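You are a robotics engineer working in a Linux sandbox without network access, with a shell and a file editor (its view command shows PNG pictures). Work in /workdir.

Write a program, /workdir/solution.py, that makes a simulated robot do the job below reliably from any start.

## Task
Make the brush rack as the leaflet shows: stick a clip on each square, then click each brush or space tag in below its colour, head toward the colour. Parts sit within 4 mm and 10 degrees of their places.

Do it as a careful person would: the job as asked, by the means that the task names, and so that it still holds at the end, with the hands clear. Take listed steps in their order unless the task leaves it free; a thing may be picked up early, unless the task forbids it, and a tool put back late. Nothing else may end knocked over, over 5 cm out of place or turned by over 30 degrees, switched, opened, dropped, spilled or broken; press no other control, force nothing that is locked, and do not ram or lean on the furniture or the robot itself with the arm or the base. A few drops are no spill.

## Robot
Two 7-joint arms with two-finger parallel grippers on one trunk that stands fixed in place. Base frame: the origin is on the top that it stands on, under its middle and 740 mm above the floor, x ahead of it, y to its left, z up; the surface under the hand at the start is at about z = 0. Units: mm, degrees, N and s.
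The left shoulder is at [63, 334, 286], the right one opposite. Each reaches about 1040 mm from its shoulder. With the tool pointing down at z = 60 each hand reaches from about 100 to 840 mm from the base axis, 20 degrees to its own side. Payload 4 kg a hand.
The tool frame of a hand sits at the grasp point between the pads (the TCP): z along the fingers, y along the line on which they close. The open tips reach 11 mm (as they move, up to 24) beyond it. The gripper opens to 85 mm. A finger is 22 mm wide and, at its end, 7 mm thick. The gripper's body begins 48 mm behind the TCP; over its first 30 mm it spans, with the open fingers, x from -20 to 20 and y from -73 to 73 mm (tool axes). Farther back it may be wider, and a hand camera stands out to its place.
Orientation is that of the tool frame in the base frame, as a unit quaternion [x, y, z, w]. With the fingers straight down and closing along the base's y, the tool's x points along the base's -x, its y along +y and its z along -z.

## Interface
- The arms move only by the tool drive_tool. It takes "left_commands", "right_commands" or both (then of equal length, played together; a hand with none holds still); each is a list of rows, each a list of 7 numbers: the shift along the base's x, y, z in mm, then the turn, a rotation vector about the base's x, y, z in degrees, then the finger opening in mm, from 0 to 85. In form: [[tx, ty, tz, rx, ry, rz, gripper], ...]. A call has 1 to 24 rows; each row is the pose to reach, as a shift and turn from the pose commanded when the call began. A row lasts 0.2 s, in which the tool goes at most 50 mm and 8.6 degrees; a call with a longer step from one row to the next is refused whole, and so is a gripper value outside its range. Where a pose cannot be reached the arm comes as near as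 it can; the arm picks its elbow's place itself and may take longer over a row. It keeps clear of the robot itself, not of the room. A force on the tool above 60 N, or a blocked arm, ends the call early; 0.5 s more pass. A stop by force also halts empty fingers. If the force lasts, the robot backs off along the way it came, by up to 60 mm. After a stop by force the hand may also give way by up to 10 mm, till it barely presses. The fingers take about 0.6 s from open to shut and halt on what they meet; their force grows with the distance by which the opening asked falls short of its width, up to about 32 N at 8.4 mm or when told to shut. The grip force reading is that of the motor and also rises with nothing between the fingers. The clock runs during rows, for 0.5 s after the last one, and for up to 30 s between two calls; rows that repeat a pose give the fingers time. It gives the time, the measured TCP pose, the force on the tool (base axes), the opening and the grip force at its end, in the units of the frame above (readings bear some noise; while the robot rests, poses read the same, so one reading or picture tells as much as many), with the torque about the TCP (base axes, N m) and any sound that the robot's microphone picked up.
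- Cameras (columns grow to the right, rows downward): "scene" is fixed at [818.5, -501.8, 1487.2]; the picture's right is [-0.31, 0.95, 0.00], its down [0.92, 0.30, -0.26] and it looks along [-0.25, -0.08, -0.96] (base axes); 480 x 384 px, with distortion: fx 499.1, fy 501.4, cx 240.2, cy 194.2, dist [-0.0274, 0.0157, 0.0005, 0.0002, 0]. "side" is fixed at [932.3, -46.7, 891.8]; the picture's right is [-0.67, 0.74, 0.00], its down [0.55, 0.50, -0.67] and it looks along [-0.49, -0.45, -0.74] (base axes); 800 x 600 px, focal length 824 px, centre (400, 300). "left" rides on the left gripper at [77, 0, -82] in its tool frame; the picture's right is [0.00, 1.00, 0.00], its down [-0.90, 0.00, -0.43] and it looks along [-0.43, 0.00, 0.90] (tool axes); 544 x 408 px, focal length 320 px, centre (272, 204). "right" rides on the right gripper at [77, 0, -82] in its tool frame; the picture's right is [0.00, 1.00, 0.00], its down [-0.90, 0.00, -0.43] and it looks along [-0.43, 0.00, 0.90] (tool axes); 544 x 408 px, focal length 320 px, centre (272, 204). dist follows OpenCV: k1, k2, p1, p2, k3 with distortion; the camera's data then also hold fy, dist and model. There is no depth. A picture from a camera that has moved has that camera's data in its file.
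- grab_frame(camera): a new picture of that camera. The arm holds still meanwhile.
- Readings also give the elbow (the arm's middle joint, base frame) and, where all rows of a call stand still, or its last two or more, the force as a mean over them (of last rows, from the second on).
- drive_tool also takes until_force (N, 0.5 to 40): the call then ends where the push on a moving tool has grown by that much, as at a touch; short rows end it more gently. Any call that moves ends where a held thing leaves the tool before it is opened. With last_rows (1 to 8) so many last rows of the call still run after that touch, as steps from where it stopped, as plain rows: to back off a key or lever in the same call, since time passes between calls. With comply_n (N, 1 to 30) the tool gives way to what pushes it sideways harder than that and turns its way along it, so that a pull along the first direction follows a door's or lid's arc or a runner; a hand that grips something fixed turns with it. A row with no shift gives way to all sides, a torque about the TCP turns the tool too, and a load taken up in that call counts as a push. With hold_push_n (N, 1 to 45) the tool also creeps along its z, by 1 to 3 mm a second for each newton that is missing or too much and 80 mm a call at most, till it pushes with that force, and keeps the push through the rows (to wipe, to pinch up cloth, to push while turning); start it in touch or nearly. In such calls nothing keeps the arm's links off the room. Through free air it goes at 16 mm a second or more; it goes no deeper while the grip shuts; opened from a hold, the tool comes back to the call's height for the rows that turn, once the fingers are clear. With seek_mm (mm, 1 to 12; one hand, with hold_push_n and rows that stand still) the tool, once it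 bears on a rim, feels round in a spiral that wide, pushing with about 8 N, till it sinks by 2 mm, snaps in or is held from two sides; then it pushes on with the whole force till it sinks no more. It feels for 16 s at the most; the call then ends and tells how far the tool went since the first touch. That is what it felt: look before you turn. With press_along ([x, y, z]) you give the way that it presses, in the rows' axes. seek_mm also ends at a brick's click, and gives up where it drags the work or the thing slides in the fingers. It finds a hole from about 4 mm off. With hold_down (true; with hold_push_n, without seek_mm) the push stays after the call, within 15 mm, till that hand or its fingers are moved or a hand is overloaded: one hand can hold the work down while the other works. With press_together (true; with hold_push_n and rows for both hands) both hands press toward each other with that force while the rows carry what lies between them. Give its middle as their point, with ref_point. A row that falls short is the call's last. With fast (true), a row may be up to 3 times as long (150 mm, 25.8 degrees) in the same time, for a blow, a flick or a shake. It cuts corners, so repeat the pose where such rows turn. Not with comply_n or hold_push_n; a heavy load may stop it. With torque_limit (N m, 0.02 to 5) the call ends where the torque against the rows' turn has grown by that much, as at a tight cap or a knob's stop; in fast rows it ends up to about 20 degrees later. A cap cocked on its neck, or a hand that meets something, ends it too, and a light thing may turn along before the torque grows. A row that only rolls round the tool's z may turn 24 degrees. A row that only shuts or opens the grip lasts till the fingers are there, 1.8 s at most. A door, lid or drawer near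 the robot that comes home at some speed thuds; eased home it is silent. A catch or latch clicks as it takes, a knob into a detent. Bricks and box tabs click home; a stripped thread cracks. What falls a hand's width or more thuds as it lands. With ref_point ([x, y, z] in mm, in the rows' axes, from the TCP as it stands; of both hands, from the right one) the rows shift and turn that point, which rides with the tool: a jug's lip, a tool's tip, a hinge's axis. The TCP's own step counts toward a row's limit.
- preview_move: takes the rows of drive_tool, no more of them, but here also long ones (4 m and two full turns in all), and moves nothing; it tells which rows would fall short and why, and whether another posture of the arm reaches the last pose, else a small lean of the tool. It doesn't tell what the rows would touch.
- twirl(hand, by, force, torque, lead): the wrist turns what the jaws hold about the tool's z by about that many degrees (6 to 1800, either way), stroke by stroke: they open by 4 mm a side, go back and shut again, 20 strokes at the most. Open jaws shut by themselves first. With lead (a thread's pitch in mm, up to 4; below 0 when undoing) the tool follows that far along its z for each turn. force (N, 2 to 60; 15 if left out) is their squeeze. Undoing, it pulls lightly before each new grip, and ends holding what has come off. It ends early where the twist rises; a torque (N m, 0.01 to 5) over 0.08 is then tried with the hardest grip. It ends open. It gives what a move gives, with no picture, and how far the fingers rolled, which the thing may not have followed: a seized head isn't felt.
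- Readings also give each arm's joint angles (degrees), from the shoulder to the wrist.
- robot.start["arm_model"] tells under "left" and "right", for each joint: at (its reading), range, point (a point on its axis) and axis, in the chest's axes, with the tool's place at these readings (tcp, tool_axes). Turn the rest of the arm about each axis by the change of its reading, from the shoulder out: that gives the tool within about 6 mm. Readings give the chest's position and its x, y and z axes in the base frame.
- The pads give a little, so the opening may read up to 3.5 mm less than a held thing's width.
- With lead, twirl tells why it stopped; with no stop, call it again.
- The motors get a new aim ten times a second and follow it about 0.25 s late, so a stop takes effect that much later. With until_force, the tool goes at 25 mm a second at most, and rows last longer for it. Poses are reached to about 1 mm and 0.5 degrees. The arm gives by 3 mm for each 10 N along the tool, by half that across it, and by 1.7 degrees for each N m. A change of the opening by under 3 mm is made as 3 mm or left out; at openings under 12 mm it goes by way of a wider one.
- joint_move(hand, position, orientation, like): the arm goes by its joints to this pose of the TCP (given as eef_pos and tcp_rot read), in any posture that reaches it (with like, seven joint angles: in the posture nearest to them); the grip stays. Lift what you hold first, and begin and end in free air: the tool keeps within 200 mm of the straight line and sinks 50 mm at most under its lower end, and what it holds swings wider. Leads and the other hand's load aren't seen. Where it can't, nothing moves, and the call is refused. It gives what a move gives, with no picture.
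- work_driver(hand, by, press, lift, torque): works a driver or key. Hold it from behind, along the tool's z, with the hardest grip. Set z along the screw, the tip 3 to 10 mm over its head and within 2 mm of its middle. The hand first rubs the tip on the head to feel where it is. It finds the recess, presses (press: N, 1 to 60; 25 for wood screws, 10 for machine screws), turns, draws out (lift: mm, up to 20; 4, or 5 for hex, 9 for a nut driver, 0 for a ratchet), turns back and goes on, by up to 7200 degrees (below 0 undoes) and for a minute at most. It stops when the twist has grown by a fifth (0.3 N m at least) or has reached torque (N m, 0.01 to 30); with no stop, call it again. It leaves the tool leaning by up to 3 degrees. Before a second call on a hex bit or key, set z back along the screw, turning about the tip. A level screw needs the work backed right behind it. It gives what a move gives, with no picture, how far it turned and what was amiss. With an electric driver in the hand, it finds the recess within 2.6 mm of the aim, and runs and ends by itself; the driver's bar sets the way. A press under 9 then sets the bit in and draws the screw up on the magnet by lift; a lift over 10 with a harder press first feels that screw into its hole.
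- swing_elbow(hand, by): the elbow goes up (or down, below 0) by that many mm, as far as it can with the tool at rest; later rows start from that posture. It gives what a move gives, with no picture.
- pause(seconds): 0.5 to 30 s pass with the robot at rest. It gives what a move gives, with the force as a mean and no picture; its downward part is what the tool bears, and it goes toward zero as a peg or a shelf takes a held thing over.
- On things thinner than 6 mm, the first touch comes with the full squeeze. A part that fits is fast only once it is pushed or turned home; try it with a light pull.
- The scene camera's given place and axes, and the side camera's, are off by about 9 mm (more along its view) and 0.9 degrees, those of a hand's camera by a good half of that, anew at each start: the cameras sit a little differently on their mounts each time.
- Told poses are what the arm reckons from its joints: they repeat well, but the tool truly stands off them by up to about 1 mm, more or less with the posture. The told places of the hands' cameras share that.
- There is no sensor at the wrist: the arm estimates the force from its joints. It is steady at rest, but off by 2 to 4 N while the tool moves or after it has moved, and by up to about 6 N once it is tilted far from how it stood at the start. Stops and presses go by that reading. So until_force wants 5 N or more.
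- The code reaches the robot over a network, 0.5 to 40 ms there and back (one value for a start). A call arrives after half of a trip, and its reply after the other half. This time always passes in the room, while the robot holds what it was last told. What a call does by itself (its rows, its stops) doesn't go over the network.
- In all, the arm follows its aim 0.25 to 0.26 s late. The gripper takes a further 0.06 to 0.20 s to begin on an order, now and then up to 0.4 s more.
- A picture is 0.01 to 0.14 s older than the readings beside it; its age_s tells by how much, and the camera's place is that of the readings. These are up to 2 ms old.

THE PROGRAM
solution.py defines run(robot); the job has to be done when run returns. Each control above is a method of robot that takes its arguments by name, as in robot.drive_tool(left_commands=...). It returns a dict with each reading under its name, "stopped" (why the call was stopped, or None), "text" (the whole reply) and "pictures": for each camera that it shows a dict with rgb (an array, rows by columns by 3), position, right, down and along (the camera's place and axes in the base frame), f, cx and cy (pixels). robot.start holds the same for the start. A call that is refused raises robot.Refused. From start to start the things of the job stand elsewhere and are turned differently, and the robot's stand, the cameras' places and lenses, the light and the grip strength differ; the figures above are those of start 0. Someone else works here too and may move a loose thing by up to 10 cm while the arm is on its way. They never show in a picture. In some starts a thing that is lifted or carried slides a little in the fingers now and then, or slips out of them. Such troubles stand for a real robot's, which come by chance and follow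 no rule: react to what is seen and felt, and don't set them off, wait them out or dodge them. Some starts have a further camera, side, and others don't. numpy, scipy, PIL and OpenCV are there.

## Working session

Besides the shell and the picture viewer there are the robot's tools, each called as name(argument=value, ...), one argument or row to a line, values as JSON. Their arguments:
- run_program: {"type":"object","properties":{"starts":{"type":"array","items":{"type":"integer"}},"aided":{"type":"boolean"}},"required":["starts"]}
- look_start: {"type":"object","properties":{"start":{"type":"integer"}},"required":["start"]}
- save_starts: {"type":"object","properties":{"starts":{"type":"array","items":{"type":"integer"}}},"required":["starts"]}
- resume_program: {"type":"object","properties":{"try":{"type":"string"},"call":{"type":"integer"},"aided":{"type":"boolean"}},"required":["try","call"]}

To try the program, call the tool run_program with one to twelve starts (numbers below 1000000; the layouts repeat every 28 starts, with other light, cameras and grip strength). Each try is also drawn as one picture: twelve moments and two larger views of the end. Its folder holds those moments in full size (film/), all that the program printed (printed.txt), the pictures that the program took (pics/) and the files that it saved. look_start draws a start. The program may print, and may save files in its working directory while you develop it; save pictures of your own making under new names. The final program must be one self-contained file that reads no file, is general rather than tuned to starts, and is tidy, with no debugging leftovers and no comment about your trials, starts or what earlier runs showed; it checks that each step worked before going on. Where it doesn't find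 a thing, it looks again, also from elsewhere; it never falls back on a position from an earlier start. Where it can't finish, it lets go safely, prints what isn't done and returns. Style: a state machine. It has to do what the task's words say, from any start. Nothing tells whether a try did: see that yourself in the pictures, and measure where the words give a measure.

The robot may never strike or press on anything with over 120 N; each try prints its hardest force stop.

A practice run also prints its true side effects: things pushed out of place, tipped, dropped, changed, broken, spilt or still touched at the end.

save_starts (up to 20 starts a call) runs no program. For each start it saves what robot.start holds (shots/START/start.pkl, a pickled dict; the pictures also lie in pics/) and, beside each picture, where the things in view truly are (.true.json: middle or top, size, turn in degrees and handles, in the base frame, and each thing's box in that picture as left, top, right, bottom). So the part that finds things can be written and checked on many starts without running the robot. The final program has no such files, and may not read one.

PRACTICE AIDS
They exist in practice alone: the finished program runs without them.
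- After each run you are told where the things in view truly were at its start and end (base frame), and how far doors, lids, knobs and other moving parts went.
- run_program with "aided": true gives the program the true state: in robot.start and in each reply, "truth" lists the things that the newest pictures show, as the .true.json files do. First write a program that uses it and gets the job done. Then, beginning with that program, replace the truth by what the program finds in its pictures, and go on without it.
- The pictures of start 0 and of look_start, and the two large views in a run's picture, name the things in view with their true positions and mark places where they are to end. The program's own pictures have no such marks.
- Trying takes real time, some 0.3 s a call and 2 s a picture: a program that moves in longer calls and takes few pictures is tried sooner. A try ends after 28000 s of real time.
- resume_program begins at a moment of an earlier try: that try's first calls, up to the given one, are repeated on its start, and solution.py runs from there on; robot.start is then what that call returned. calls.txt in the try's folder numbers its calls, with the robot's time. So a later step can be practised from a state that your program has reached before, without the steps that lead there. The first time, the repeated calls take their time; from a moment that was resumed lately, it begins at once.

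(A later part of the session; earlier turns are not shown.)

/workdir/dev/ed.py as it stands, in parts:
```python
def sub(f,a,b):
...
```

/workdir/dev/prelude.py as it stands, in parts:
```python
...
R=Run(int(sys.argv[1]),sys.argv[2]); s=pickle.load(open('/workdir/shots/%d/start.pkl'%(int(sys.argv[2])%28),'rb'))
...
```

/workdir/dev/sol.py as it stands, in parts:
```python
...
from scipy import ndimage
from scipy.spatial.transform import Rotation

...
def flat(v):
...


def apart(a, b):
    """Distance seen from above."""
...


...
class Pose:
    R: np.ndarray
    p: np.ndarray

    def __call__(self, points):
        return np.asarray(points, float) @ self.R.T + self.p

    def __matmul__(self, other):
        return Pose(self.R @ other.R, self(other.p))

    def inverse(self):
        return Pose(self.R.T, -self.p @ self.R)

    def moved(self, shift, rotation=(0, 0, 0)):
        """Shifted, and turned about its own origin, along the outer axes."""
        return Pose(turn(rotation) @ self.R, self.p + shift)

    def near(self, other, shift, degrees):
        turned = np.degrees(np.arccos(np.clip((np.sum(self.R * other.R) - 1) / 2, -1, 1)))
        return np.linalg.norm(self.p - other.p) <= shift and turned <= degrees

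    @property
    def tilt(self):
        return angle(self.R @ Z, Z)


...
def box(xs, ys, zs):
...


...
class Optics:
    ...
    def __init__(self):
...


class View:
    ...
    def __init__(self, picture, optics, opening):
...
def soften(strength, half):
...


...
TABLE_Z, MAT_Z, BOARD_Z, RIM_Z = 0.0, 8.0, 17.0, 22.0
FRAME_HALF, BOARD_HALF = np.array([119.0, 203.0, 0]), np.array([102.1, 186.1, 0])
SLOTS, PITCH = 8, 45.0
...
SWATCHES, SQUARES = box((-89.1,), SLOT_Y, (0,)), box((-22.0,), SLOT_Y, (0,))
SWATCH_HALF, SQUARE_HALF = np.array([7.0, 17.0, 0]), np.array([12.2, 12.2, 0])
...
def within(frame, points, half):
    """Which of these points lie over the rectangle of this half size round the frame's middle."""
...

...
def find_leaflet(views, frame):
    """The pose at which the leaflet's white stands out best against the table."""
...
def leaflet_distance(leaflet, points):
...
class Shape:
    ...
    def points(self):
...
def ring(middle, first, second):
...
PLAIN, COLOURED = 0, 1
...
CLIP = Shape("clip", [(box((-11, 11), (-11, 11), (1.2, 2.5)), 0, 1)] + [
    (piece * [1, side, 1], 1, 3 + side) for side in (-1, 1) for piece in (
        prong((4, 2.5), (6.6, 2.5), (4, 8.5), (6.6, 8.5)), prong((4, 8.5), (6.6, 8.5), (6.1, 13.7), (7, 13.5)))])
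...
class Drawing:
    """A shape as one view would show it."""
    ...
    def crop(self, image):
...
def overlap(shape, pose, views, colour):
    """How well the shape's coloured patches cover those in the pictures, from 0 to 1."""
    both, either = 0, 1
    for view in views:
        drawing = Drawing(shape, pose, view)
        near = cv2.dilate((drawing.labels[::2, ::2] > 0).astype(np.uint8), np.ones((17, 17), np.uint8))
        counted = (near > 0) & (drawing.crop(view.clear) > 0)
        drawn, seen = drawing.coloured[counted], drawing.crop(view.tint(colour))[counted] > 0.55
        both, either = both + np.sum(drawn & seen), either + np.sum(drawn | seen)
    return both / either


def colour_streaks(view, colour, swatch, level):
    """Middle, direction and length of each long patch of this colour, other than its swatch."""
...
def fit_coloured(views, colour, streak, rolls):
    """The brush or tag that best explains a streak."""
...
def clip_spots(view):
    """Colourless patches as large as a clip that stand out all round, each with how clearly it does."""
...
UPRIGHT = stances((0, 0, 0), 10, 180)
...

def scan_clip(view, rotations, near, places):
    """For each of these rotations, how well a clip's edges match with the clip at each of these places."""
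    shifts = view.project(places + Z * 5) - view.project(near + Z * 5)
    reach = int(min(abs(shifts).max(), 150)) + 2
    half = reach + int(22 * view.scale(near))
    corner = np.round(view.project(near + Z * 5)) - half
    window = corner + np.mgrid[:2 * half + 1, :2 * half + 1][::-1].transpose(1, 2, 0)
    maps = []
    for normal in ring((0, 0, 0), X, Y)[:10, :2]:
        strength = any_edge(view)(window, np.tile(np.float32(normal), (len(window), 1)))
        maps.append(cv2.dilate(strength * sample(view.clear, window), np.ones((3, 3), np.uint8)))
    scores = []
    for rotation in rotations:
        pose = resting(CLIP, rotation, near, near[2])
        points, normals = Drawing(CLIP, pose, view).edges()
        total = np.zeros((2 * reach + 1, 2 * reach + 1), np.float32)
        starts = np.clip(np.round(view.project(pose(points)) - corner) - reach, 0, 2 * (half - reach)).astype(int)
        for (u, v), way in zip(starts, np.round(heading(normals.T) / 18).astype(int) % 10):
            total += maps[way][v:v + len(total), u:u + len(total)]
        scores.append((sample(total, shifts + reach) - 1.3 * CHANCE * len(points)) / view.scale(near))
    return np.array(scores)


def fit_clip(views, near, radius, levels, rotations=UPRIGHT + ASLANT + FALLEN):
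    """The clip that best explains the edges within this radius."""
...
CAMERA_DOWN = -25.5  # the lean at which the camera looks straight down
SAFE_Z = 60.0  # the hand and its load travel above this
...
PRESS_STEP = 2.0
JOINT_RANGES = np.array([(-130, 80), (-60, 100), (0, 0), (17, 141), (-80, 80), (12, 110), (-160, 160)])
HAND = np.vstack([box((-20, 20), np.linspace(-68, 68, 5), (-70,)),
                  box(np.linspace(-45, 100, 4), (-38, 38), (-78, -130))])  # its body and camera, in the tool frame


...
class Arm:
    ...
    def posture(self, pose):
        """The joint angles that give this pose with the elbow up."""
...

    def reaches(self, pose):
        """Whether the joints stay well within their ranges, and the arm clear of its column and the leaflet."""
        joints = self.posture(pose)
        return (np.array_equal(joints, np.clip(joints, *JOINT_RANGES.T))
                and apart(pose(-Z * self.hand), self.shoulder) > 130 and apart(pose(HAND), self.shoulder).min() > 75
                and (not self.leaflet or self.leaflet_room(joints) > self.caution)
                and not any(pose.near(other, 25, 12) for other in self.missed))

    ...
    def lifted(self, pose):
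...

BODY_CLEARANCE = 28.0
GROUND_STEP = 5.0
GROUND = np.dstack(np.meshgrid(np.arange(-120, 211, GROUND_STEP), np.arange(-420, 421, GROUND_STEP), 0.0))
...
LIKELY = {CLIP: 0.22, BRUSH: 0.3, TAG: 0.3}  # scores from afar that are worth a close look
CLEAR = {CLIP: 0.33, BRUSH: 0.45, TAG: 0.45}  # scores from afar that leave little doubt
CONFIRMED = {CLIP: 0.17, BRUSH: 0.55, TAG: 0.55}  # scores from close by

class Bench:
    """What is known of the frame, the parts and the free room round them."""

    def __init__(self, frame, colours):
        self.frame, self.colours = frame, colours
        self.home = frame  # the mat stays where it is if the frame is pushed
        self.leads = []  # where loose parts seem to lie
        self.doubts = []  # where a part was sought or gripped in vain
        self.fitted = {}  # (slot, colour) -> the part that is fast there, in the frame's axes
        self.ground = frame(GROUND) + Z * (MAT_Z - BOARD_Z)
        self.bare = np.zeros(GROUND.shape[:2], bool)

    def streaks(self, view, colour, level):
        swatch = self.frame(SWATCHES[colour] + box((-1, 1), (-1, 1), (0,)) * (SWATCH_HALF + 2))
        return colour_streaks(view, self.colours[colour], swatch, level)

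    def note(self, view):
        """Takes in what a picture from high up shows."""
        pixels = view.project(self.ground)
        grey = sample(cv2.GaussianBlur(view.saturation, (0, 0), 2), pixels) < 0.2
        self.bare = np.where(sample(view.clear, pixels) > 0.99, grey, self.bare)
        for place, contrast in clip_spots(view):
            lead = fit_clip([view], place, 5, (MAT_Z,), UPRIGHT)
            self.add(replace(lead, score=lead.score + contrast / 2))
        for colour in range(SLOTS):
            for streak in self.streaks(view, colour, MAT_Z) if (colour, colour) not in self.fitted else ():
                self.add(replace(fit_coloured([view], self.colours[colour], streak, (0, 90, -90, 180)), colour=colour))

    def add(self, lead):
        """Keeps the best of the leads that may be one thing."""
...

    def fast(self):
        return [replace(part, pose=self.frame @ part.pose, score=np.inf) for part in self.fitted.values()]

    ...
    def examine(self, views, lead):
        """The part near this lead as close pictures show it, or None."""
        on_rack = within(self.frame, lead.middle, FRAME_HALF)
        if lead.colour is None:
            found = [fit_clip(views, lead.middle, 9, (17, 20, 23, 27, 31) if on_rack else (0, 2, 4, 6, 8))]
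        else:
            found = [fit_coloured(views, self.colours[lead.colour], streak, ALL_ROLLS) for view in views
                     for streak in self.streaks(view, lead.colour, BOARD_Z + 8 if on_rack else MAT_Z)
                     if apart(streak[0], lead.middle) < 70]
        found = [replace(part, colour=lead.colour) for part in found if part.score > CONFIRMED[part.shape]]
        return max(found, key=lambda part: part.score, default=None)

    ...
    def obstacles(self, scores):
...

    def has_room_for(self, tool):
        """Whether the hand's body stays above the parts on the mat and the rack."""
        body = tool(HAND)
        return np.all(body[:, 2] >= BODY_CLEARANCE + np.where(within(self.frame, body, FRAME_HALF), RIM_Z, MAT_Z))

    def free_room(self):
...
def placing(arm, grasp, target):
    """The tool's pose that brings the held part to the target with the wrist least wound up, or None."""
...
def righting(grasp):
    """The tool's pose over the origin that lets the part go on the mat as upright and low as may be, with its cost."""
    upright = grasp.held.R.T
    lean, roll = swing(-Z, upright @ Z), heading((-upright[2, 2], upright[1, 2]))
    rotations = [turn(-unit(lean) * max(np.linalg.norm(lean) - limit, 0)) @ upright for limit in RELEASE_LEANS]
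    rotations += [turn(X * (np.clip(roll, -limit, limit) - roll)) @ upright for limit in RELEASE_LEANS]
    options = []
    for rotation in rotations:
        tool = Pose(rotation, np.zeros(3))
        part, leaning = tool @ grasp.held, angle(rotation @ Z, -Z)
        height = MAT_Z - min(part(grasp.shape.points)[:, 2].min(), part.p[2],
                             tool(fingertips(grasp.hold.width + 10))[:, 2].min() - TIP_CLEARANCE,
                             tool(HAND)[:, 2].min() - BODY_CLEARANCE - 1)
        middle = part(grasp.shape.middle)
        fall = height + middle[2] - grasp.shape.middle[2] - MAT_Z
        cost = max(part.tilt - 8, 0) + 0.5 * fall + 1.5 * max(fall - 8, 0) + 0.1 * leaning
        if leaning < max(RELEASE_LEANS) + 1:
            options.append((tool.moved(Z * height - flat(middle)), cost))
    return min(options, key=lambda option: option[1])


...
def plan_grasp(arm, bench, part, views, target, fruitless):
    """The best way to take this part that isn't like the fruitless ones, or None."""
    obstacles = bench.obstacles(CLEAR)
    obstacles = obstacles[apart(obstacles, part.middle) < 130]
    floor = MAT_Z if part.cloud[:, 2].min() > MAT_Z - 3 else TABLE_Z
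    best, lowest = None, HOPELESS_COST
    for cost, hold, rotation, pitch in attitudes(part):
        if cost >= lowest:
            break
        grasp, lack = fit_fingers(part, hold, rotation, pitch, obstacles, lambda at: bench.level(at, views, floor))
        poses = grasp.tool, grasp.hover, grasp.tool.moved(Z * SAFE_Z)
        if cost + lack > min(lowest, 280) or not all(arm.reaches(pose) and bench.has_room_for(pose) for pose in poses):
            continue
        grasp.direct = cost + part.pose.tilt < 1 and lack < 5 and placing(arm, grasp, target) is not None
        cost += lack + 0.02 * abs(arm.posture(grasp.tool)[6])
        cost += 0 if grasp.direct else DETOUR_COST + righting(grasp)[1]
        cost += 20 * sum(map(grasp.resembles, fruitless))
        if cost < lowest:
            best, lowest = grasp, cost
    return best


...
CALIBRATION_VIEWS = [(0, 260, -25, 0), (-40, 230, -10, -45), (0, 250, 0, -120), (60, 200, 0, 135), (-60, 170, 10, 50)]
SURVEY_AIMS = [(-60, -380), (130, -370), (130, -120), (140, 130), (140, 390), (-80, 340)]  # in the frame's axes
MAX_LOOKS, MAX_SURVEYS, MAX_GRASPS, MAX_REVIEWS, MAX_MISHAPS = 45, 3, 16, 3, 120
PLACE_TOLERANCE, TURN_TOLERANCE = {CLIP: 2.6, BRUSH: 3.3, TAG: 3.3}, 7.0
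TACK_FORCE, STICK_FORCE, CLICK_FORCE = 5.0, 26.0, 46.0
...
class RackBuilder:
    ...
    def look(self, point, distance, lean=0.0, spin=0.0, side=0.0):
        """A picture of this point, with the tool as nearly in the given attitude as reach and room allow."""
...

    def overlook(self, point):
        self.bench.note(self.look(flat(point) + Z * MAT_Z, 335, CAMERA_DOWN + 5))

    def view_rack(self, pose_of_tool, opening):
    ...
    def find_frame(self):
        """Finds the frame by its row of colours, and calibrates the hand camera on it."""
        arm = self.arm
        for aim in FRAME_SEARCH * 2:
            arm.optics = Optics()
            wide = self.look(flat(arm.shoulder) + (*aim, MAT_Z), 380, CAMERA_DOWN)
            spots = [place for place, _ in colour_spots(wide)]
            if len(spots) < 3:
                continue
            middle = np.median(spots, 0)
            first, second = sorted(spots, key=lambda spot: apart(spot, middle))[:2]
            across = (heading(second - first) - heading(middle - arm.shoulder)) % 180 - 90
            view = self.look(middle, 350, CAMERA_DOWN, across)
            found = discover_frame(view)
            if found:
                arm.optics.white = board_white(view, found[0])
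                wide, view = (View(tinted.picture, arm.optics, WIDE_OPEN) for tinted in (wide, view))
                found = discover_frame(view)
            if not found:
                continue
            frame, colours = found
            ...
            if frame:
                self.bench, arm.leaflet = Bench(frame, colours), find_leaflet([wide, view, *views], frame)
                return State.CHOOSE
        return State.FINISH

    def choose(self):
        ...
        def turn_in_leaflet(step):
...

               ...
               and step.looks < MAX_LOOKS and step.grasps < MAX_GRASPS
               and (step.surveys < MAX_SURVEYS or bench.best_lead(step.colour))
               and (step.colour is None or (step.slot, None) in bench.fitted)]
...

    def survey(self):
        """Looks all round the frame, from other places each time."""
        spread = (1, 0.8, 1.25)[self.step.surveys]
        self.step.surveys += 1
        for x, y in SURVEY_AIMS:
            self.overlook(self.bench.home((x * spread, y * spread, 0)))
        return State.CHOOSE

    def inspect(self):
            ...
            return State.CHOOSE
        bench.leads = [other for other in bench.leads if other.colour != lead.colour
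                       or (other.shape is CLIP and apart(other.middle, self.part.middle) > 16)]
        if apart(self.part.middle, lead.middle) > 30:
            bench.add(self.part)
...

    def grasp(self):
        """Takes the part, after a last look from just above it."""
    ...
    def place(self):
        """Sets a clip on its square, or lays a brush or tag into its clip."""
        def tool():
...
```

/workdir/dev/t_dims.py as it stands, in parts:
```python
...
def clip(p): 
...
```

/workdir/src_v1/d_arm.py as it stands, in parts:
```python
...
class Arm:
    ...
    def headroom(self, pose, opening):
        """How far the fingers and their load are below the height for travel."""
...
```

```bash
cd /workdir; cat dev/t3.py; echo ------; cat dev/coll.py; echo ------; cat dev/ed.py; echo -----; cat dev/build.sh; echo -----; cat dev/wrap.py; echo ----; cat dev/digest.sh; cat dev/e_collect.py
```

```text
from coll import *
from multiprocessing import Pool
def feats(pose,V):
    F=[]
    for v in V:
        dr=Drawing(CLIP,pose,v); L=dr.shades[dr.labels[::2,::2]].astype(np.uint8); k=np.ones((5,5),np.uint8)
        inner=(L>0)&(cv2.erode(L,k)==cv2.dilate(L,k)); 
        if not inner.any(): inner=L>0
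        S=dr.crop(v.structure)[inner]; li=dr.crop(v.light)[inner]
        F.append((soften(np.sqrt(S[:,0]+S[:,2]),0.04).mean(),dr.crop(v.saturation)[inner].mean(),np.exp(li.mean())-12,np.exp(np.percentile(li,20))-12,li.std()))
    return np.mean(F,0)
def job(a):
    R=load(a); T=np.array([t['centre'] for t in R.truth(R.survey[0]) if 'clip' in t['name']]); out=[]
    for k in R.survey:
        v=R.view(k)
        for place,c in clip_spots(v):
            l=fit_clip([v],place,5,(MAT_Z,),UPRIGHT); d=apart(T,l.middle)
            out.append(dict(run=a,ks=[k],true=tuple(T[d.argmin()]) if d.min()<9 else None,d=d.min(),R=l.pose.R,p=l.pose.p,score=l.score,c=c,F=feats(l.pose,[v]),loc=R.home.inverse()(l.pose.p)))
    for lead,ks in R.looks:
        if lead.shape is CLIP:
            V=[R.view(k) for k in ks]; l=fit_clip(V,lead.middle,9,(17,20,23,27,31) if within(R.home,lead.middle,FRAME_HALF) else (0,2,4,6,8)); d=apart(T,l.middle)
            out.append(dict(run=a,ks=ks,true=tuple(T[d.argmin()]) if d.min()<9 else None,d=d.min(),R=l.pose.R,p=l.pose.p,score=l.score,c=0,F=feats(l.pose,V),loc=R.home.inverse()(l.pose.p)))
    return out
if __name__=='__main__':
    cv2.setNumThreads(1)
    pickle.dump(sum(Pool(2).map(job,allruns(),1),[]),open('clips2.pkl','wb'))
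------
from runlog import *
class _Rb: start=pickle.load(open('/workdir/shots/0/start.pkl','rb'))
def allruns():
    return sorted(((int(d.split('/')[-1][:3]),int(d.split('start')[-1])) for a in ('033','034','035') for d in glob.glob('/workdir/runs/%s_*'%a)),key=lambda a:a[1])
def load(st):
    n=[a for a in allruns() if a[1]==st][0][0] if not isinstance(st,tuple) else st[0]; st=st[1] if isinstance(st,tuple) else st
    R=Run(n,st); R.arm=Arm(_Rb); R.arm.leaflet=Pose(*R.log['leaflet']); R.bench=Bench(R.home,R.colours); keys=list(R.pics)
    R.text=open(R.dir+'/printed.txt').read(); c=int(re.search(r'#(\d+) t\d+ SURVEY',R.text)[1])
    R.setup=[k for k in keys if k<=c]; R.survey=[k for k in keys if k>c][:6]; R.looks=[]
    for m in re.finditer(r'#(\d+) t\d+ INSPECT \(\d, (\w+)\)\n +lead (\w[\w ]*) at \[ *([-\d.]+) +([-\d.]+) *\]',R.text):
        shape={'clip':CLIP,'brush':BRUSH,'space tag':TAG}[m[3]]
        R.looks.append((Sighting(shape,level_pose(np.array([float(m[4]),float(m[5]),14])-shape.middle),1,eval(m[2])),[k for k in keys if k>int(m[1])][:2]))
    return R
def near(R,x,y): return min(R.looks,key=lambda l:apart(l[0].middle,np.array([x,y,0])))
------
def sub(f,a,b):
    import glob
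    f=glob.glob('/workdir/src/%s_*.py'%f)[0] if len(f)==1 else f
    s=open(f).read(); assert s.count(a)==1,(f,a,s.count(a)); open(f,'w').write(s.replace(a,b))
-----
cd /workdir; cat src/[a-z]_*.py > dev/sol.py
if [ "$1" = final ]; then cp dev/sol.py solution.py; else cat dev/sol.py dev/wrap.py $1 > solution.py; fi
-----


# ================= development wrapper =================
import pickle as _pk, time as _time, traceback as _tb
np.set_printoptions(precision=1, suppress=True, linewidth=220)
class Spy:
    def __init__(s, r):
        s.r=r; s.start=r.start; s.Refused=r.Refused; s.n=0; s.last=r.start; s.job=None; s.T=[dict(t) for t in r.start.get('truth',[])]; s.calls=[]; s.spent={}; s.inhand=None; s.where={}
    def watch(s,r):
        if not r.get('truth') or 'right_eef_pos' not in r: return
        T=[t for t in r['truth'] if 'centre' in t]
        tool=Pose(Rotation.from_quat(r['right_tcp_rot']).as_matrix(),np.array(r['right_eef_pos']))
        t=min(T,key=lambda t:np.linalg.norm(np.array(t['centre'])-tool(Z*20))+(0 if s.job and s.job.plan and s.job.plan.shape.name in t['name'] else 1000))
        if s.job and s.job.arm.load is not None and s.job.step.colour!=7:
            now=(tool.inverse()(t['centre']),t['tilt'],angle(tool.R@Z,-Z))
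            if s.inhand is None: s.inhand=s.pre
            if s.inhand is not None and (np.linalg.norm(now[0]-s.inhand[0])>2 or (abs(now[1]-s.inhand[1])>2 and abs(now[2]-s.inhand[2])<1.5)):
                print('     #%d SLID'%s.n,now[0]-s.inhand[0],'tilt',s.inhand[1],'->',now[1],'w',r['right_gripper_width']); s.inhand=now
        else: s.inhand=None; s.pre=(tool.inverse()(t['centre']),t['tilt'],angle(tool.R@Z,-Z))
    def __getattr__(s,name):
        def f(**k):
            s.n+=1; t0=_time.time()
            try: r=getattr(s.r,name)(**k)
            except s.Refused as e: print('     #%d REFUSED'%s.n,name,e,k); raise
            s.last=r; s.spent[name]=s.spent.get(name,0)+round(_time.time()-t0,2); s.watch(r)
            if name=='grab_frame': r['pictures'][k['camera']]['n']=s.n
            ex=[x[:170] for x in r['text'].split('\n') if not x.startswith(('left_','right_','chest','time','right joints','left joints','hardest','stops so'))]
            if ex and name!='grab_frame': print('     #%d'%s.n,ex,'F',r.get('right_contact_force'),'w',r.get('right_gripper_width'),r.get('right_eef_pos'))
            if (name=='joint_move' or name=='drive_tool' and 'right_commands' in k) and s.job:
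                s.calls.append((s.n,np.array(k['position']) if 'position' in k else s.job.arm.pose.p+k['right_commands'][-1][:3],len(k.get('right_commands',[])),r['right_eef_pos'],r['right_contact_force'],r['right_gripper_width'],r['stopped'],r['right_joint angles'],r.get('truth'),r['right_tcp_rot'],s.job.arm.load is not None))
            return r
        return f
def _desc(p):
    return '%s at %s head %.0f tilt %.0f z %.1f s %.2f'%(p.shape.name,p.middle[:2],heading(p.pose.R@X),p.pose.tilt,p.pose.p[2],p.score) if p else 'None'
def _true(spy,p):
    T=[t for t in spy.last.get('truth') or [] if 'centre' in t and 'frame' not in t['name']]
    if not T: return ''
    t=min(T,key=lambda t:np.linalg.norm(np.array(t['centre'])-p)); return '| true %s %s yaw %s tilt %s'%(t['name'].split()[-1],t['centre'],t['yaw'],t['tilt'])
def _relstate(T):
    f=[t for t in T if 'frame' in t['name']][0]
    th=np.radians(f['yaw']-90); M=np.array([[np.cos(th),np.sin(th)],[-np.sin(th),np.cos(th)]]); out=[]
    for t in T:
        if t is f or 'centre' not in t: continue
        d=M@(np.array(t['centre'][:2])-f['centre'][:2])
        out.append((t['name'].split()[-1],round((d[1]+157.5)/45),round(float(d[0]),1),round(float((d[1]+180)%45-22.5),1),t['centre'][2],(t['yaw']-f['yaw']+90)%360-90,t['tilt']))
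    return f,sorted(out)
def _judge(rel):
    bad=[]; want={'clip':(-22,24),'brush':(-4.3,29),'tag':(-9,23)}
    for n,slot,x,y,z,yaw,tilt in rel:
        if n not in want: continue
        if n=='clip': yaw=(yaw+90)%180-90
        if np.hypot(x-want[n][0],y)>3.2 or abs(yaw)>6 or tilt>6 or abs(z-want[n][1])>0.6 or not 0<=slot<8: bad.append((n,slot,x,y,z,yaw,tilt))
    return 'n=%d bad=%s'%(len(rel),bad)
def _audit(job,spy):
    arm,F=job.arm,job.bench.frame
    def state():
        job.look(F((0,0,0)),330,-20,30); spy.grab_frame(camera='scene'); arm.drive([arm.pose]); return _relstate(spy.last['truth'])
    f,before=state(); print('BEFORE',before); print('AUDIT before',_judge(before))
    if not TILT: return
    tool=F@Pose(turn(Z*-90)@DOWN,np.array([-111,0,41.8-17])); arm.travel(tool,30); arm.lower(tool); arm.grip(0)
    piv=F((119,0,-9))-arm.pose.p; ey=F.R@Y; p0=arm.pose
    for sgn in (1,-1):
        piv=F((119,0,-9))-np.array(spy.last['right_eef_pos'])
        arm.reply=spy.drive_tool(right_commands=[[0,0,0,*map(float,sgn*ey*58*i/24),0] for i in range(1,25)],ref_point=piv.tolist()); arm.reply=spy.pause(seconds=1)
    arm.pose=arm.measured; arm.grip(30); arm.rise()
    f,after=state(); print('AUDIT after',_judge(after))
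TILT=True
def run(robot):
    spy=Spy(robot); job=spy.job=RackBuilder(spy); t00=_time.time(); rec=[]
    def wrap(name):
        m=getattr(job,name)
        def f():
            if name!='choose': print('#%d t%.0f %s %s'%(spy.n,spy.last.get('time_s') or job.arm.reply['time_s'],name.upper(),job.step.key if job.step else ''))
            lead=job.bench.best_lead(job.step.colour) if name=='inspect' else None
            try: return m()
            finally:
                if name=='inspect':
                    print('     lead',_desc(lead),'->',_desc(job.part),_true(spy,(job.part or lead).middle))
                if name=='grasp' and job.plan:
                    g=job.plan; print('     hold',[h is g.hold for h in HOLDS[g.shape]].index(True),'direct' if g.direct else 'rough',job.arm.posture(g.tool).round(),'room %.0f'%job.arm.leaflet_room(job.arm.posture(g.tool)),'lean %.0f'%angle(g.tool.R@Z,-Z),'askew',np.degrees(np.arcsin((job.part.pose.R@g.hold.axis@g.tool.R)[[0,2]])),'w',job.arm.width,'pred',(job.arm.pose@g.held)(g.shape.middle),'%.0f'%(job.arm.pose@g.held).tilt,_true(spy,(job.arm.pose@g.held)(g.shape.middle)))
                if name=='survey': print('     leads',' '.join('%s%s:%.2f'%(l.shape.name[0],'' if l.colour is None else l.colour,l.score) for l in sorted(job.bench.leads,key=lambda l:-l.score)))
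        setattr(job,name,f)
    for st in State:
        if st is not State.DONE: wrap(st.name.lower())
    v0=job.verify
    def verify(step,shape):
        p=v0(step,shape)
        print('     #%d verify'%spy.n,'%s head %.1f tilt %.1f s %.2f'%(p.pose.p-SQUARES[step.slot],heading(p.pose.R@X),p.pose.tilt,p.score) if p else 'FAILED '+_desc(job.bench.best_lead(step.colour)))
        return p
    job.verify=verify
    try:
        job.run()
        print('SUMMARY calls %d sim %.0f s real %.0f s mishaps %d fitted %d'%(spy.n,job.arm.reply['time_s'],_time.time()-t00,job.mishaps,len(job.bench.fitted) if job.bench else -1))
        print('SPENT',{k:round(v) for k,v in spy.spent.items()})
        if 'truth' in robot.start: _audit(job,spy)
    except Exception: print('CRASH',_tb.format_exc())
    o,b=job.arm.optics,job.bench
    _pk.dump(dict(seat=(o.seat.R,o.seat.p),white=o.white,colours=b and b.colours,frame=b and (b.frame.R,b.frame.p),home=b and (b.home.R,b.home.p),leaflet=job.arm.leaflet and (job.arm.leaflet.R,job.arm.leaflet.p),calls=spy.calls),open('log.pkl','wb'))
    print(' '*3000)
----
for d in "$@"; do echo "=== $d"; grep -vE '^#[0-9]+ t|verify \[|^     lead |^     hold|heard: snap.\] F|^BEFORE|^     leads|^ *$' $d/printed.txt | cut -c1-${W:-210}; done
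_audit=lambda job,spy: None
def _choose(self):
    b=self.bench
    if not hasattr(self,'todo'):
        self.step=self.steps[0]; self.survey()
        self.todo=sorted([l for l in b.leads if l.colour is None],key=lambda l:-l.score)[:12]+[b.best_lead(c) for c in range(8) if b.best_lead(c)]
        self.todo.sort(key=lambda l:l.middle[1]); self.keep=list(b.leads)
    if not self.todo: return State.DONE
    l=self.todo.pop(); b.leads=[l]; self.step=Step(l.colour or 0,l.colour,clicked=True); self.overlook=lambda p:None
    self.inspect()
    if self.part:
        b.leads=[k for k in self.keep if k is not l and (k.colour is None or k.colour!=l.colour)]; t=_time.time()
        g=plan_grasp(self.arm,b,self.part,self.views,self.target(self.step),[])
        if not g: print('     PLAN NONE')
        elif not g.direct: print('     PLAN hold',[h is g.hold for h in HOLDS[g.shape]].index(True),self.arm.posture(g.tool).round(),'room %.0f'%self.arm.leaflet_room(self.arm.posture(g.tool)),'lean %.0f'%angle(g.tool.R@Z,-Z),'askew',np.degrees(np.arcsin((self.part.pose.R@g.hold.axis@g.tool.R)[[0,2]])),'bite %.1f'%(24.3-g.held(g.hold.point)[2]),'-> tilt %.0f'%(righting(g)[0]@g.held).tilt,'berth',plan_berth(self.arm,b,g) is not None,'%.1fs'%(_time.time()-t))
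    return State.CHOOSE
RackBuilder.choose=_choose
```

View /workdir/start0/pics/000_side.png

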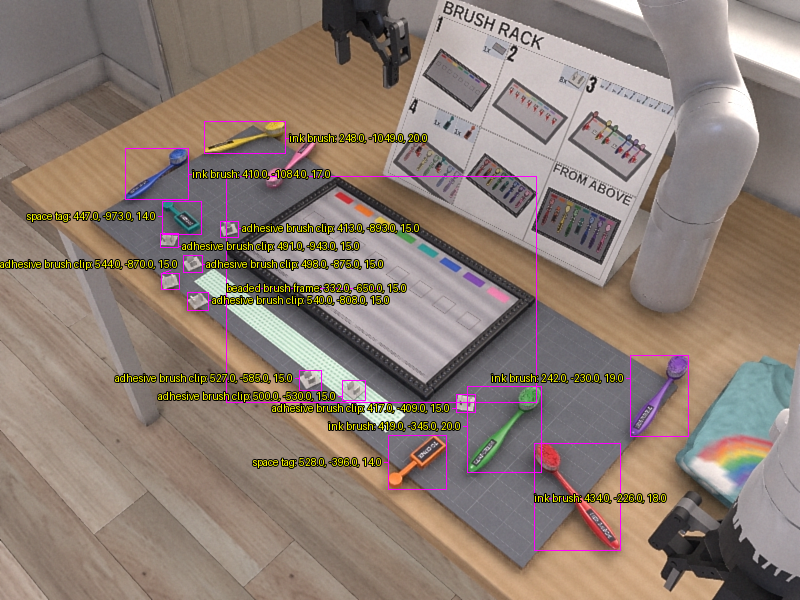

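```bash
cd /workdir/dev; cat > p1.py <<'EOF'
from ed import sub
sub('c','''    @property
    def coloured(self):
        return self.shades[self.labels[::self.FINE, ::self.FINE]] == COLOURED
''','''    @property
    def shading(self):
        return self.shades[self.labels[::self.FINE, ::self.FINE]]
''')
sub('c','drawn, seen = drawing.coloured[counted], drawing','drawn, seen = drawing.shading[counted] == COLOURED, drawing')
sub('c','''def scan_clip(view,''','''def flaws(pose, views):
    """What speaks against a clip here, in units of its edge score: stained or dark faces, and patterned ones."""
    seen = []
    for view in views:
        drawing = Drawing(CLIP, pose, view)
        covered = drawing.shading != PLAIN
        faces = covered & (ndimage.morphological_gradient(drawing.shading, 5) == 0)
        if covered.any():
            saturation, light, structure = (drawing.crop(image)[faces if faces.any() else covered]
                                            for image in (view.saturation, view.light, view.structure))
            stained = 2 * max(saturation.mean() - 0.08, 0)
            dark = max(112 - np.exp(np.percentile(light, 20)), 0) / 250
            patterned = max(soften(np.sqrt(structure @ (1, 0, 1)), 0.04).mean() - 0.45, 0)
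            seen.append((stained + dark, patterned))
    return np.mean(seen or [(1, 1)], 0)


def scan_clip(view,''')
sub('e','''BODY_CLEARANCE = 28.0
GROUND_STEP''','''BODY_CLEARANCE = 8.0
WORK_AREA = (-260, -540), (330, 540)  # in the frame's axes
GROUND_STEP''')
sub('e','CONFIRMED = {CLIP: 0.17,','CONFIRMED = {CLIP: 0.19,')
sub('e','''        for place, contrast in clip_spots(view):
            lead = fit_clip([view], place, 5, (MAT_Z,), UPRIGHT)
            self.add(replace(lead, score=lead.score + contrast / 2))
        for colour in range(SLOTS):
            for streak in self.streaks(view, colour, MAT_Z) if (colour, colour) not in self.fitted else ():
                self.add(replace(fit_coloured([view], self.colours[colour], streak, (0, 90, -90, 180)), colour=colour))
''','''        for place, contrast in clip_spots(view):
            if self.may_hold(place):
                lead = fit_clip([view], place, 5, (MAT_Z,), UPRIGHT)
                self.add(replace(lead, score=lead.score + contrast / 2 - flaws(lead.pose, [view])[0]))
        for colour in range(SLOTS):
            for streak in self.streaks(view, colour, MAT_Z) if (colour, colour) not in self.fitted else ():
                self.add(replace(fit_coloured([view], self.colours[colour], streak, (0, 90, -90, 180)), colour=colour))
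''')
sub('e','''    def __init__(self, frame, colours):
        self.frame, self.colours = frame, colours
''','''    def __init__(self, frame, colours, leaflet):
        self.frame, self.colours, self.leaflet = frame, colours, leaflet
''')
sub('e','''    def streaks(self, view, colour, level):
        swatch = self.frame(SWATCHES[colour] + box((-1, 1), (-1, 1), (0,)) * (SWATCH_HALF + 2))
        return colour_streaks(view, self.colours[colour], swatch, level)
''','''    def may_hold(self, place):
        """Whether a part can lie at this place."""
        local = self.home.inverse()(place)[:2]
        return np.array_equal(local, np.clip(local, *WORK_AREA)) and leaflet_distance(self.leaflet, place) > 8

    def streaks(self, view, colour, level):
        swatch = self.frame(SWATCHES[colour] + box((-1, 1), (-1, 1), (0,)) * (SWATCH_HALF + 2))
        found = colour_streaks(view, self.colours[colour], swatch, level)
        return [streak for streak in found if self.may_hold(streak[0])]
''')
sub('e','''            found = [fit_clip(views, lead.middle, 9, (17, 20, 23, 27, 31) if on_rack else (0, 2, 4, 6, 8))]
''','''            clip = fit_clip(views, lead.middle, 9, (17, 20, 23, 27, 31) if on_rack else (0, 2, 4, 6, 8))
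            found = [replace(clip, score=clip.score - flaws(clip.pose, views).sum())]
''')
sub('e','''    def fast(self):
''','''    def forget(self, part):
        """Drops the leads that this part accounts for."""
        def is_it(lead):
            same_colour = part.colour is not None and lead.colour == part.colour
            return same_colour or np.mean(cKDTree(flat(part.cloud)).query(flat(lead.cloud))[0] < 6) > 0.6

        self.leads = [lead for lead in self.leads if not is_it(lead)]

    def fast(self):
''')
sub('a','from scipy.spatial.transform','from scipy.spatial import cKDTree\nfrom scipy.spatial.transform')
sub('g','''        bench.leads = [other for other in bench.leads if other.colour != lead.colour
                       or (other.shape is CLIP and apart(other.middle, self.part.middle) > 16)]
''','''        bench.forget(self.part)
''')
sub('g','''                self.bench, arm.leaflet = Bench(frame, colours), find_leaflet([wide, view, *views], frame)
''','''                arm.leaflet = find_leaflet([wide, view, *views], frame)
                self.bench = Bench(frame, colours, arm.leaflet)
''')
sub('e','''    def has_room_for(self, tool):
        """Whether the hand's body stays above the parts on the mat and the rack."""
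        body = tool(HAND)
        return np.all(body[:, 2] >= BODY_CLEARANCE + np.where(within(self.frame, body, FRAME_HALF), RIM_Z, MAT_Z))
''','''    def headroom(self, tool, obstacles):
        """How far the hand's body stays above the mat, the frame and these points."""
        body = tool(HAND)
        body = body[body[:, 2] < body[:, 2].min() + 40]
        floor = np.where(within(self.frame, body, FRAME_HALF + 25), RIM_Z, MAT_Z)
        under = np.where(apart(body[:, None], obstacles) < 30, obstacles[:, 2], 0).max(1, initial=0)
        return np.min(body[:, 2] - np.maximum(floor, under))
''')
sub('d','(17, 141)','(17, 143)')
sub('d','''HAND = np.vstack([box((-20, 20), np.linspace(-68, 68, 5), (-70,)),
                  box(np.linspace(-45, 100, 4), (-38, 38), (-78, -130))])  # its body and camera, in the tool frame
''','''# The hand's links, body, wrist and camera, in the tool frame.
HAND = np.vstack([box((-19, 19), (-50, -25, 25, 50), (-33,)), box((-14, 14), (-67, 67), (-85,)),
                  ring((0, 0, -80), X * 39, Y * 39)[::2], box((60, 100), (-38, 0, 38), (-78, -130))])
''')
EOF
python p1.py; grep -n "has_room_for\|BODY_CLEARANCE\|HAND\b" ../src/*.py
```

```text
../src/d_arm.py:14:HAND = np.vstack([box((-19, 19), (-50, -25, 25, 50), (-33,)), box((-14, 14), (-67, 67), (-85,)),
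../src/d_arm.py:92:                 (tool(np.linspace(-Z * self.hand, -Z * 130, 8)), 65), (tool(HAND), 18)]
../src/d_arm.py:99:                and apart(pose(-Z * self.hand), self.shoulder) > 130 and apart(pose(HAND), self.shoulder).min() > 75
../src/d_arm.py:106:        return max(SAFE_Z - pose(np.vstack([HAND, *points]))[:, 2].min(), 0)
../src/e_bench.py:5:BODY_CLEARANCE = 8.0
../src/e_bench.py:109:        body = tool(HAND)
../src/f_plan.py:77:                             tool(HAND)[:, 2].min() - BODY_CLEARANCE - 1)
../src/f_plan.py:128:        if cost + lack > min(lowest, 280) or not all(arm.reaches(pose) and bench.has_room_for(pose) for pose in poses):
../src/f_plan.py:154:        if arm.reaches(tool) and arm.reaches(arm.lifted(tool)) and bench.has_room_for(tool):
```

```bash
cd /workdir/dev; cat > p2.py <<'EOF'
from ed import sub
sub('f','''        poses = grasp.tool, grasp.hover, grasp.tool.moved(Z * SAFE_Z)
        if cost + lack > min(lowest, 280) or not all(arm.reaches(pose) and bench.has_room_for(pose) for pose in poses):
            continue
        grasp.direct = cost + part.pose.tilt < 1 and lack < 5 and placing(arm, grasp, target) is not None
        cost += lack + 0.02 * abs(arm.posture(grasp.tool)[6])
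''','''        poses = grasp.tool, grasp.hover, grasp.tool.moved(Z * SAFE_Z)
        if cost + lack > min(lowest, 280) or not all(map(arm.reaches, poses)):
            continue
        headroom = bench.headroom(grasp.tool, np.vstack([around, part.cloud]))
        if headroom < BODY_CLEARANCE:
            continue
        grasp.direct = cost + part.pose.tilt < 1 and lack < 5 and placing(arm, grasp, target) is not None
        cost += lack + max(2 * BODY_CLEARANCE - headroom, 0) + 0.02 * abs(arm.posture(grasp.tool)[6])
''')
sub('f','''    obstacles = bench.obstacles(CLEAR)
    obstacles = obstacles[apart(obstacles, part.middle) < 130]
''','''    around = bench.obstacles(CLEAR)
    obstacles = around[apart(around, part.middle) < 130]
''')
sub('f','''        if cost >= lowest:
            break
''','''        if cost >= lowest:
            break
        if not arm.nearly_reaches(Pose(rotation, part.pose(hold.point) - rotation @ Z * 20)):
            continue
''')
sub('f','''    options = []
    for yaw in range(0, 360, 15) if len(places) else ():''','''    obstacles, options = bench.obstacles(LIKELY), []
    for yaw in range(0, 360, 15) if len(places) else ():''')
sub('f','arm.reaches(arm.lifted(tool)) and bench.has_room_for(tool):','arm.reaches(arm.lifted(tool)) and bench.headroom(tool, obstacles) > BODY_CLEARANCE:')
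sub('d','''    def reaches(self, pose):
''','''    def nearly_reaches(self, pose):
        joints = self.posture(pose)
        return np.allclose(joints, np.clip(joints, *JOINT_RANGES.T), atol=5)

    def reaches(self, pose):
''')
sub('g','''SURVEY_AIMS = [(-60, -380), (130, -370), (130, -120), (140, 130), (140, 390), (-80, 340)]  # in the frame's axes
MAX_LOOKS, MAX_SURVEYS, MAX_GRASPS, MAX_REVIEWS, MAX_MISHAPS = 45, 3, 16, 3, 120
''','''# Each survey has its distance and its aims in the frame's axes: a quick one, a close one and a wide one.
SURVEYS = [(335, [(-60, -380), (130, -370), (130, -120), (140, 130), (140, 390), (-80, 340)]),
           (230, [(x, y * np.sign(x)) for x in (-60, 140) for y in range(-400, 401, 200)]),
           (335, [(-120, -470), (180, -460), (200, -150), (200, 160), (180, 470), (-110, 430)])]
MAX_LOOKS, MAX_GRASPS, MAX_REVIEWS, MAX_MISHAPS = 45, 16, 3, 120
''')
sub('g','''    def overlook(self, point):
        self.bench.note(self.look(flat(point) + Z * MAT_Z, 335, CAMERA_DOWN + 5))
''','''    def overlook(self, point, distance=335):
        self.bench.note(self.look(flat(point) + Z * MAT_Z, distance, CAMERA_DOWN + 5))
''')
sub('g','step.surveys < MAX_SURVEYS','step.surveys < len(SURVEYS)')
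sub('g','''        spread = (1, 0.8, 1.25)[self.step.surveys]
        self.step.surveys += 1
        for x, y in SURVEY_AIMS:
            self.overlook(self.bench.home((x * spread, y * spread, 0)))
''','''        distance, aims = SURVEYS[self.step.surveys]
        self.step.surveys += 1
        for aim in aims:
            self.overlook(self.bench.home((*aim, 0)), distance)
''')
sub('/workdir/dev/coll.py','Bench(R.home,R.colours)','Bench(R.home,R.colours,R.arm.leaflet)')
EOF
python p2.py; sh build.sh; cat runlog.py; cat prelude.py; cat cdig.py
```

```text
import glob, json, pickle, re, sys, os
import numpy as np, cv2
sys.path.insert(0,'/workdir/dev')
from sol import *
from mont import mont
np.set_printoptions(precision=2, suppress=True, linewidth=200)
class Run:
    def __init__(s,n,st=''):
        s.dir=glob.glob('/workdir/runs/%03d_start%s'%(n,st if st!='' else '*'))[0]
        s.log=pickle.load(open(s.dir+'/log.pkl','rb'))
        s.optics=Optics(); s.optics.seat=Pose(*s.log['seat']); s.optics.white=s.log['white']
        s.colours=s.log['colours']
        if s.log['frame']: s.frame=Pose(*s.log['frame']); s.home=Pose(*s.log['home'])
        grabs=[int(l.split()[0]) for l in open(s.dir+'/calls.txt') if 'grab_frame' in l]
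        pics=sorted((p for p in glob.glob(s.dir+'/pics/*.png') if not os.path.basename(p).startswith('000')),key=lambda p:int(os.path.basename(p).split('_')[0]))
        s.pics=dict(zip(grabs,pics)); s.calls={c[0]:c for c in s.log['calls']}
    def before(s,call):
        return s.calls[max(k for k in s.calls if k<=call)]
    def view(s,call):
        p=s.pics[call]; d=json.load(open(p[:-4]+'.json')); d['rgb']=cv2.imread(p)[:,:,::-1].copy(); d['n']=call
        return View(d,s.optics,s.before(call)[5])
    def truth(s,call):
        return s.calls[min(k for k in s.calls if k>=call)][8]
    def show(s,a,b,cols=4,scale=0.7):
        ims=[]
        for k,p in s.pics.items():
            if a<=k<=b:
                im=cv2.imread(p); cv2.putText(im,'#%d'%k,(4,20),0,0.7,(0,255,255),2); ims.append(im)
        sheet(ims,cols,scale)
def sheet(ims,cols=4,scale=1.0,out='/workdir/dev/m.png'):
    h=max(i.shape[0] for i in ims); w=max(i.shape[1] for i in ims)
    rows=(len(ims)+cols-1)//cols; M=np.zeros((rows*h,min(cols,len(ims))*w,3),np.uint8)
    for k,i in enumerate(ims): M[k//cols*h:k//cols*h+i.shape[0],k%cols*w:k%cols*w+i.shape[1]]=i
    cv2.imwrite(out,cv2.resize(M,None,fx=scale,fy=scale,interpolation=cv2.INTER_AREA if scale<1 else cv2.INTER_CUBIC))
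def draw(view,parts,zoom=2,around=None,half=80):
    im=cv2.resize(view.picture['rgb'][:,:,::-1].copy(),None,fx=zoom,fy=zoom,interpolation=cv2.INTER_CUBIC)
    for (shape,pose),col in zip(parts,[(0,0,255),(0,255,255),(255,0,255),(0,255,0)]*10):
        pts,_=Drawing(shape,pose,view).edges()
        for u,v in (view.project(pose(pts))+0.5)*zoom-0.5 if len(pts) else []: cv2.circle(im,(int(round(u)),int(round(v))),1,col,-1)
    if around is not None:
        u,v=np.clip(view.project(around),half,np.array(view.shape[::-1])-half).astype(int)*zoom
        im=im[v-half*zoom:v+half*zoom,u-half*zoom:u+half*zoom].copy()
    cv2.putText(im,'#%s'%view.picture.get('n',''),(4,16),0,0.5,(0,255,255),1)
    return im
if __name__=='__main__':
    a=sys.argv; Run(int(a[1]),a[2]).show(int(a[3]),int(a[4]),*([int(a[5]),float(a[6])] if len(a)>5 else []))
"""python prelude.py RUN START experiment.py -> solution.py with setup(robot) for resume_program"""
import sys,pickle,subprocess
from runlog import *
R=Run(int(sys.argv[1]),sys.argv[2]); s=pickle.load(open('/workdir/shots/%d/start.pkl'%(int(sys.argv[2])%28),'rb'))
L=lambda a:np.asarray(a).tolist()
txt='''
def setup(robot):
    global spy
    spy=Spy(robot); spy.start=dict(%r,**robot.start); spy.start.update(robot.pause(seconds=0.5))
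    job=spy.job=RackBuilder(spy); arm=job.arm
    arm.optics.seat=Pose(np.array(%r),np.array(%r)); arm.optics.white=np.float32(%r)
    job.bench=Bench(Pose(np.array(%r),np.array(%r)),np.float32(%r),arm.shoulder)
    if %r: arm.leaflet=Pose(*map(np.array,%r))
    return job,arm,job.bench
'''%({k:s[k] for k in ('arm_model','chest axes','chest position')},L(R.optics.seat.R),L(R.optics.seat.p),L(R.optics.white),L(R.frame.R),L(R.frame.p),L(R.colours),bool(R.log.get('leaflet')),[L(a) for a in R.log.get('leaflet') or []])
open('/tmp/exp.py','w').write(txt+open(sys.argv[3]).read()); subprocess.run('sh /workdir/dev/build.sh /tmp/exp.py',shell=True)
import sys,glob,re
for d in sorted(sum((glob.glob('/workdir/runs/%s_*'%a) for a in sys.argv[1:]),[]),key=lambda d:int(d.split('start')[-1])):
    L=[l.strip() for l in open(d+'/printed.txt') if l.strip()]; out=[]; n=0; last=''
    for l in L:
        if l.startswith('lead '):
            last=l; m=re.search(r'-> (\w[\w ]*) at \[ *([-\d.]+) +([-\d.]+) *\] head (\S+) tilt (\d+) z (\S+) s (\S+) \| true (\w+) \[([-\d.]+), ([-\d.]+).* tilt (\d+)',l)
            if m:
                e=((float(m[2])-float(m[9]))**2+(float(m[3])-float(m[10]))**2)**.5; last='%s (%s,%s) head %s tilt %s'%m.groups()[:5]
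                if m[1]=='clip':
                    if e>3: out.append('FALSE '+last+' s '+m[7])
                    else: n+=1
                if e<3 and abs(int(m[5])-int(m[11]))>7: out.append('TILT '+last+' true '+m[11]+' s '+m[7])
            else:
                m=re.search(r'lead (\w[\w ]*) at \[ *([-\d.]+) +([-\d.]+) *\].* s (\S+) ->',l)
                if float(m[4])>0.3: out.append('LOST %s %s %s %s'%m.groups())
        elif l.startswith('PLAN'):
            m=re.search(r'hold (\d).*room (\S+) lean (\d+) (askew.*)',l)
            if not m or int(m[3])>22 or m[1]!='0' or 'False' in l: out.append(last+(' h%s room %s lean %s %s'%m.groups() if m else ' NONE'))
        elif not re.match(r'#\d+ t|leads|SUMM|SPENT',l): out.append(l[:200])
    print('==',d.split('start')[-1],'clips',n); [print('   ',o.replace(' berth True','')) for o in out]
```

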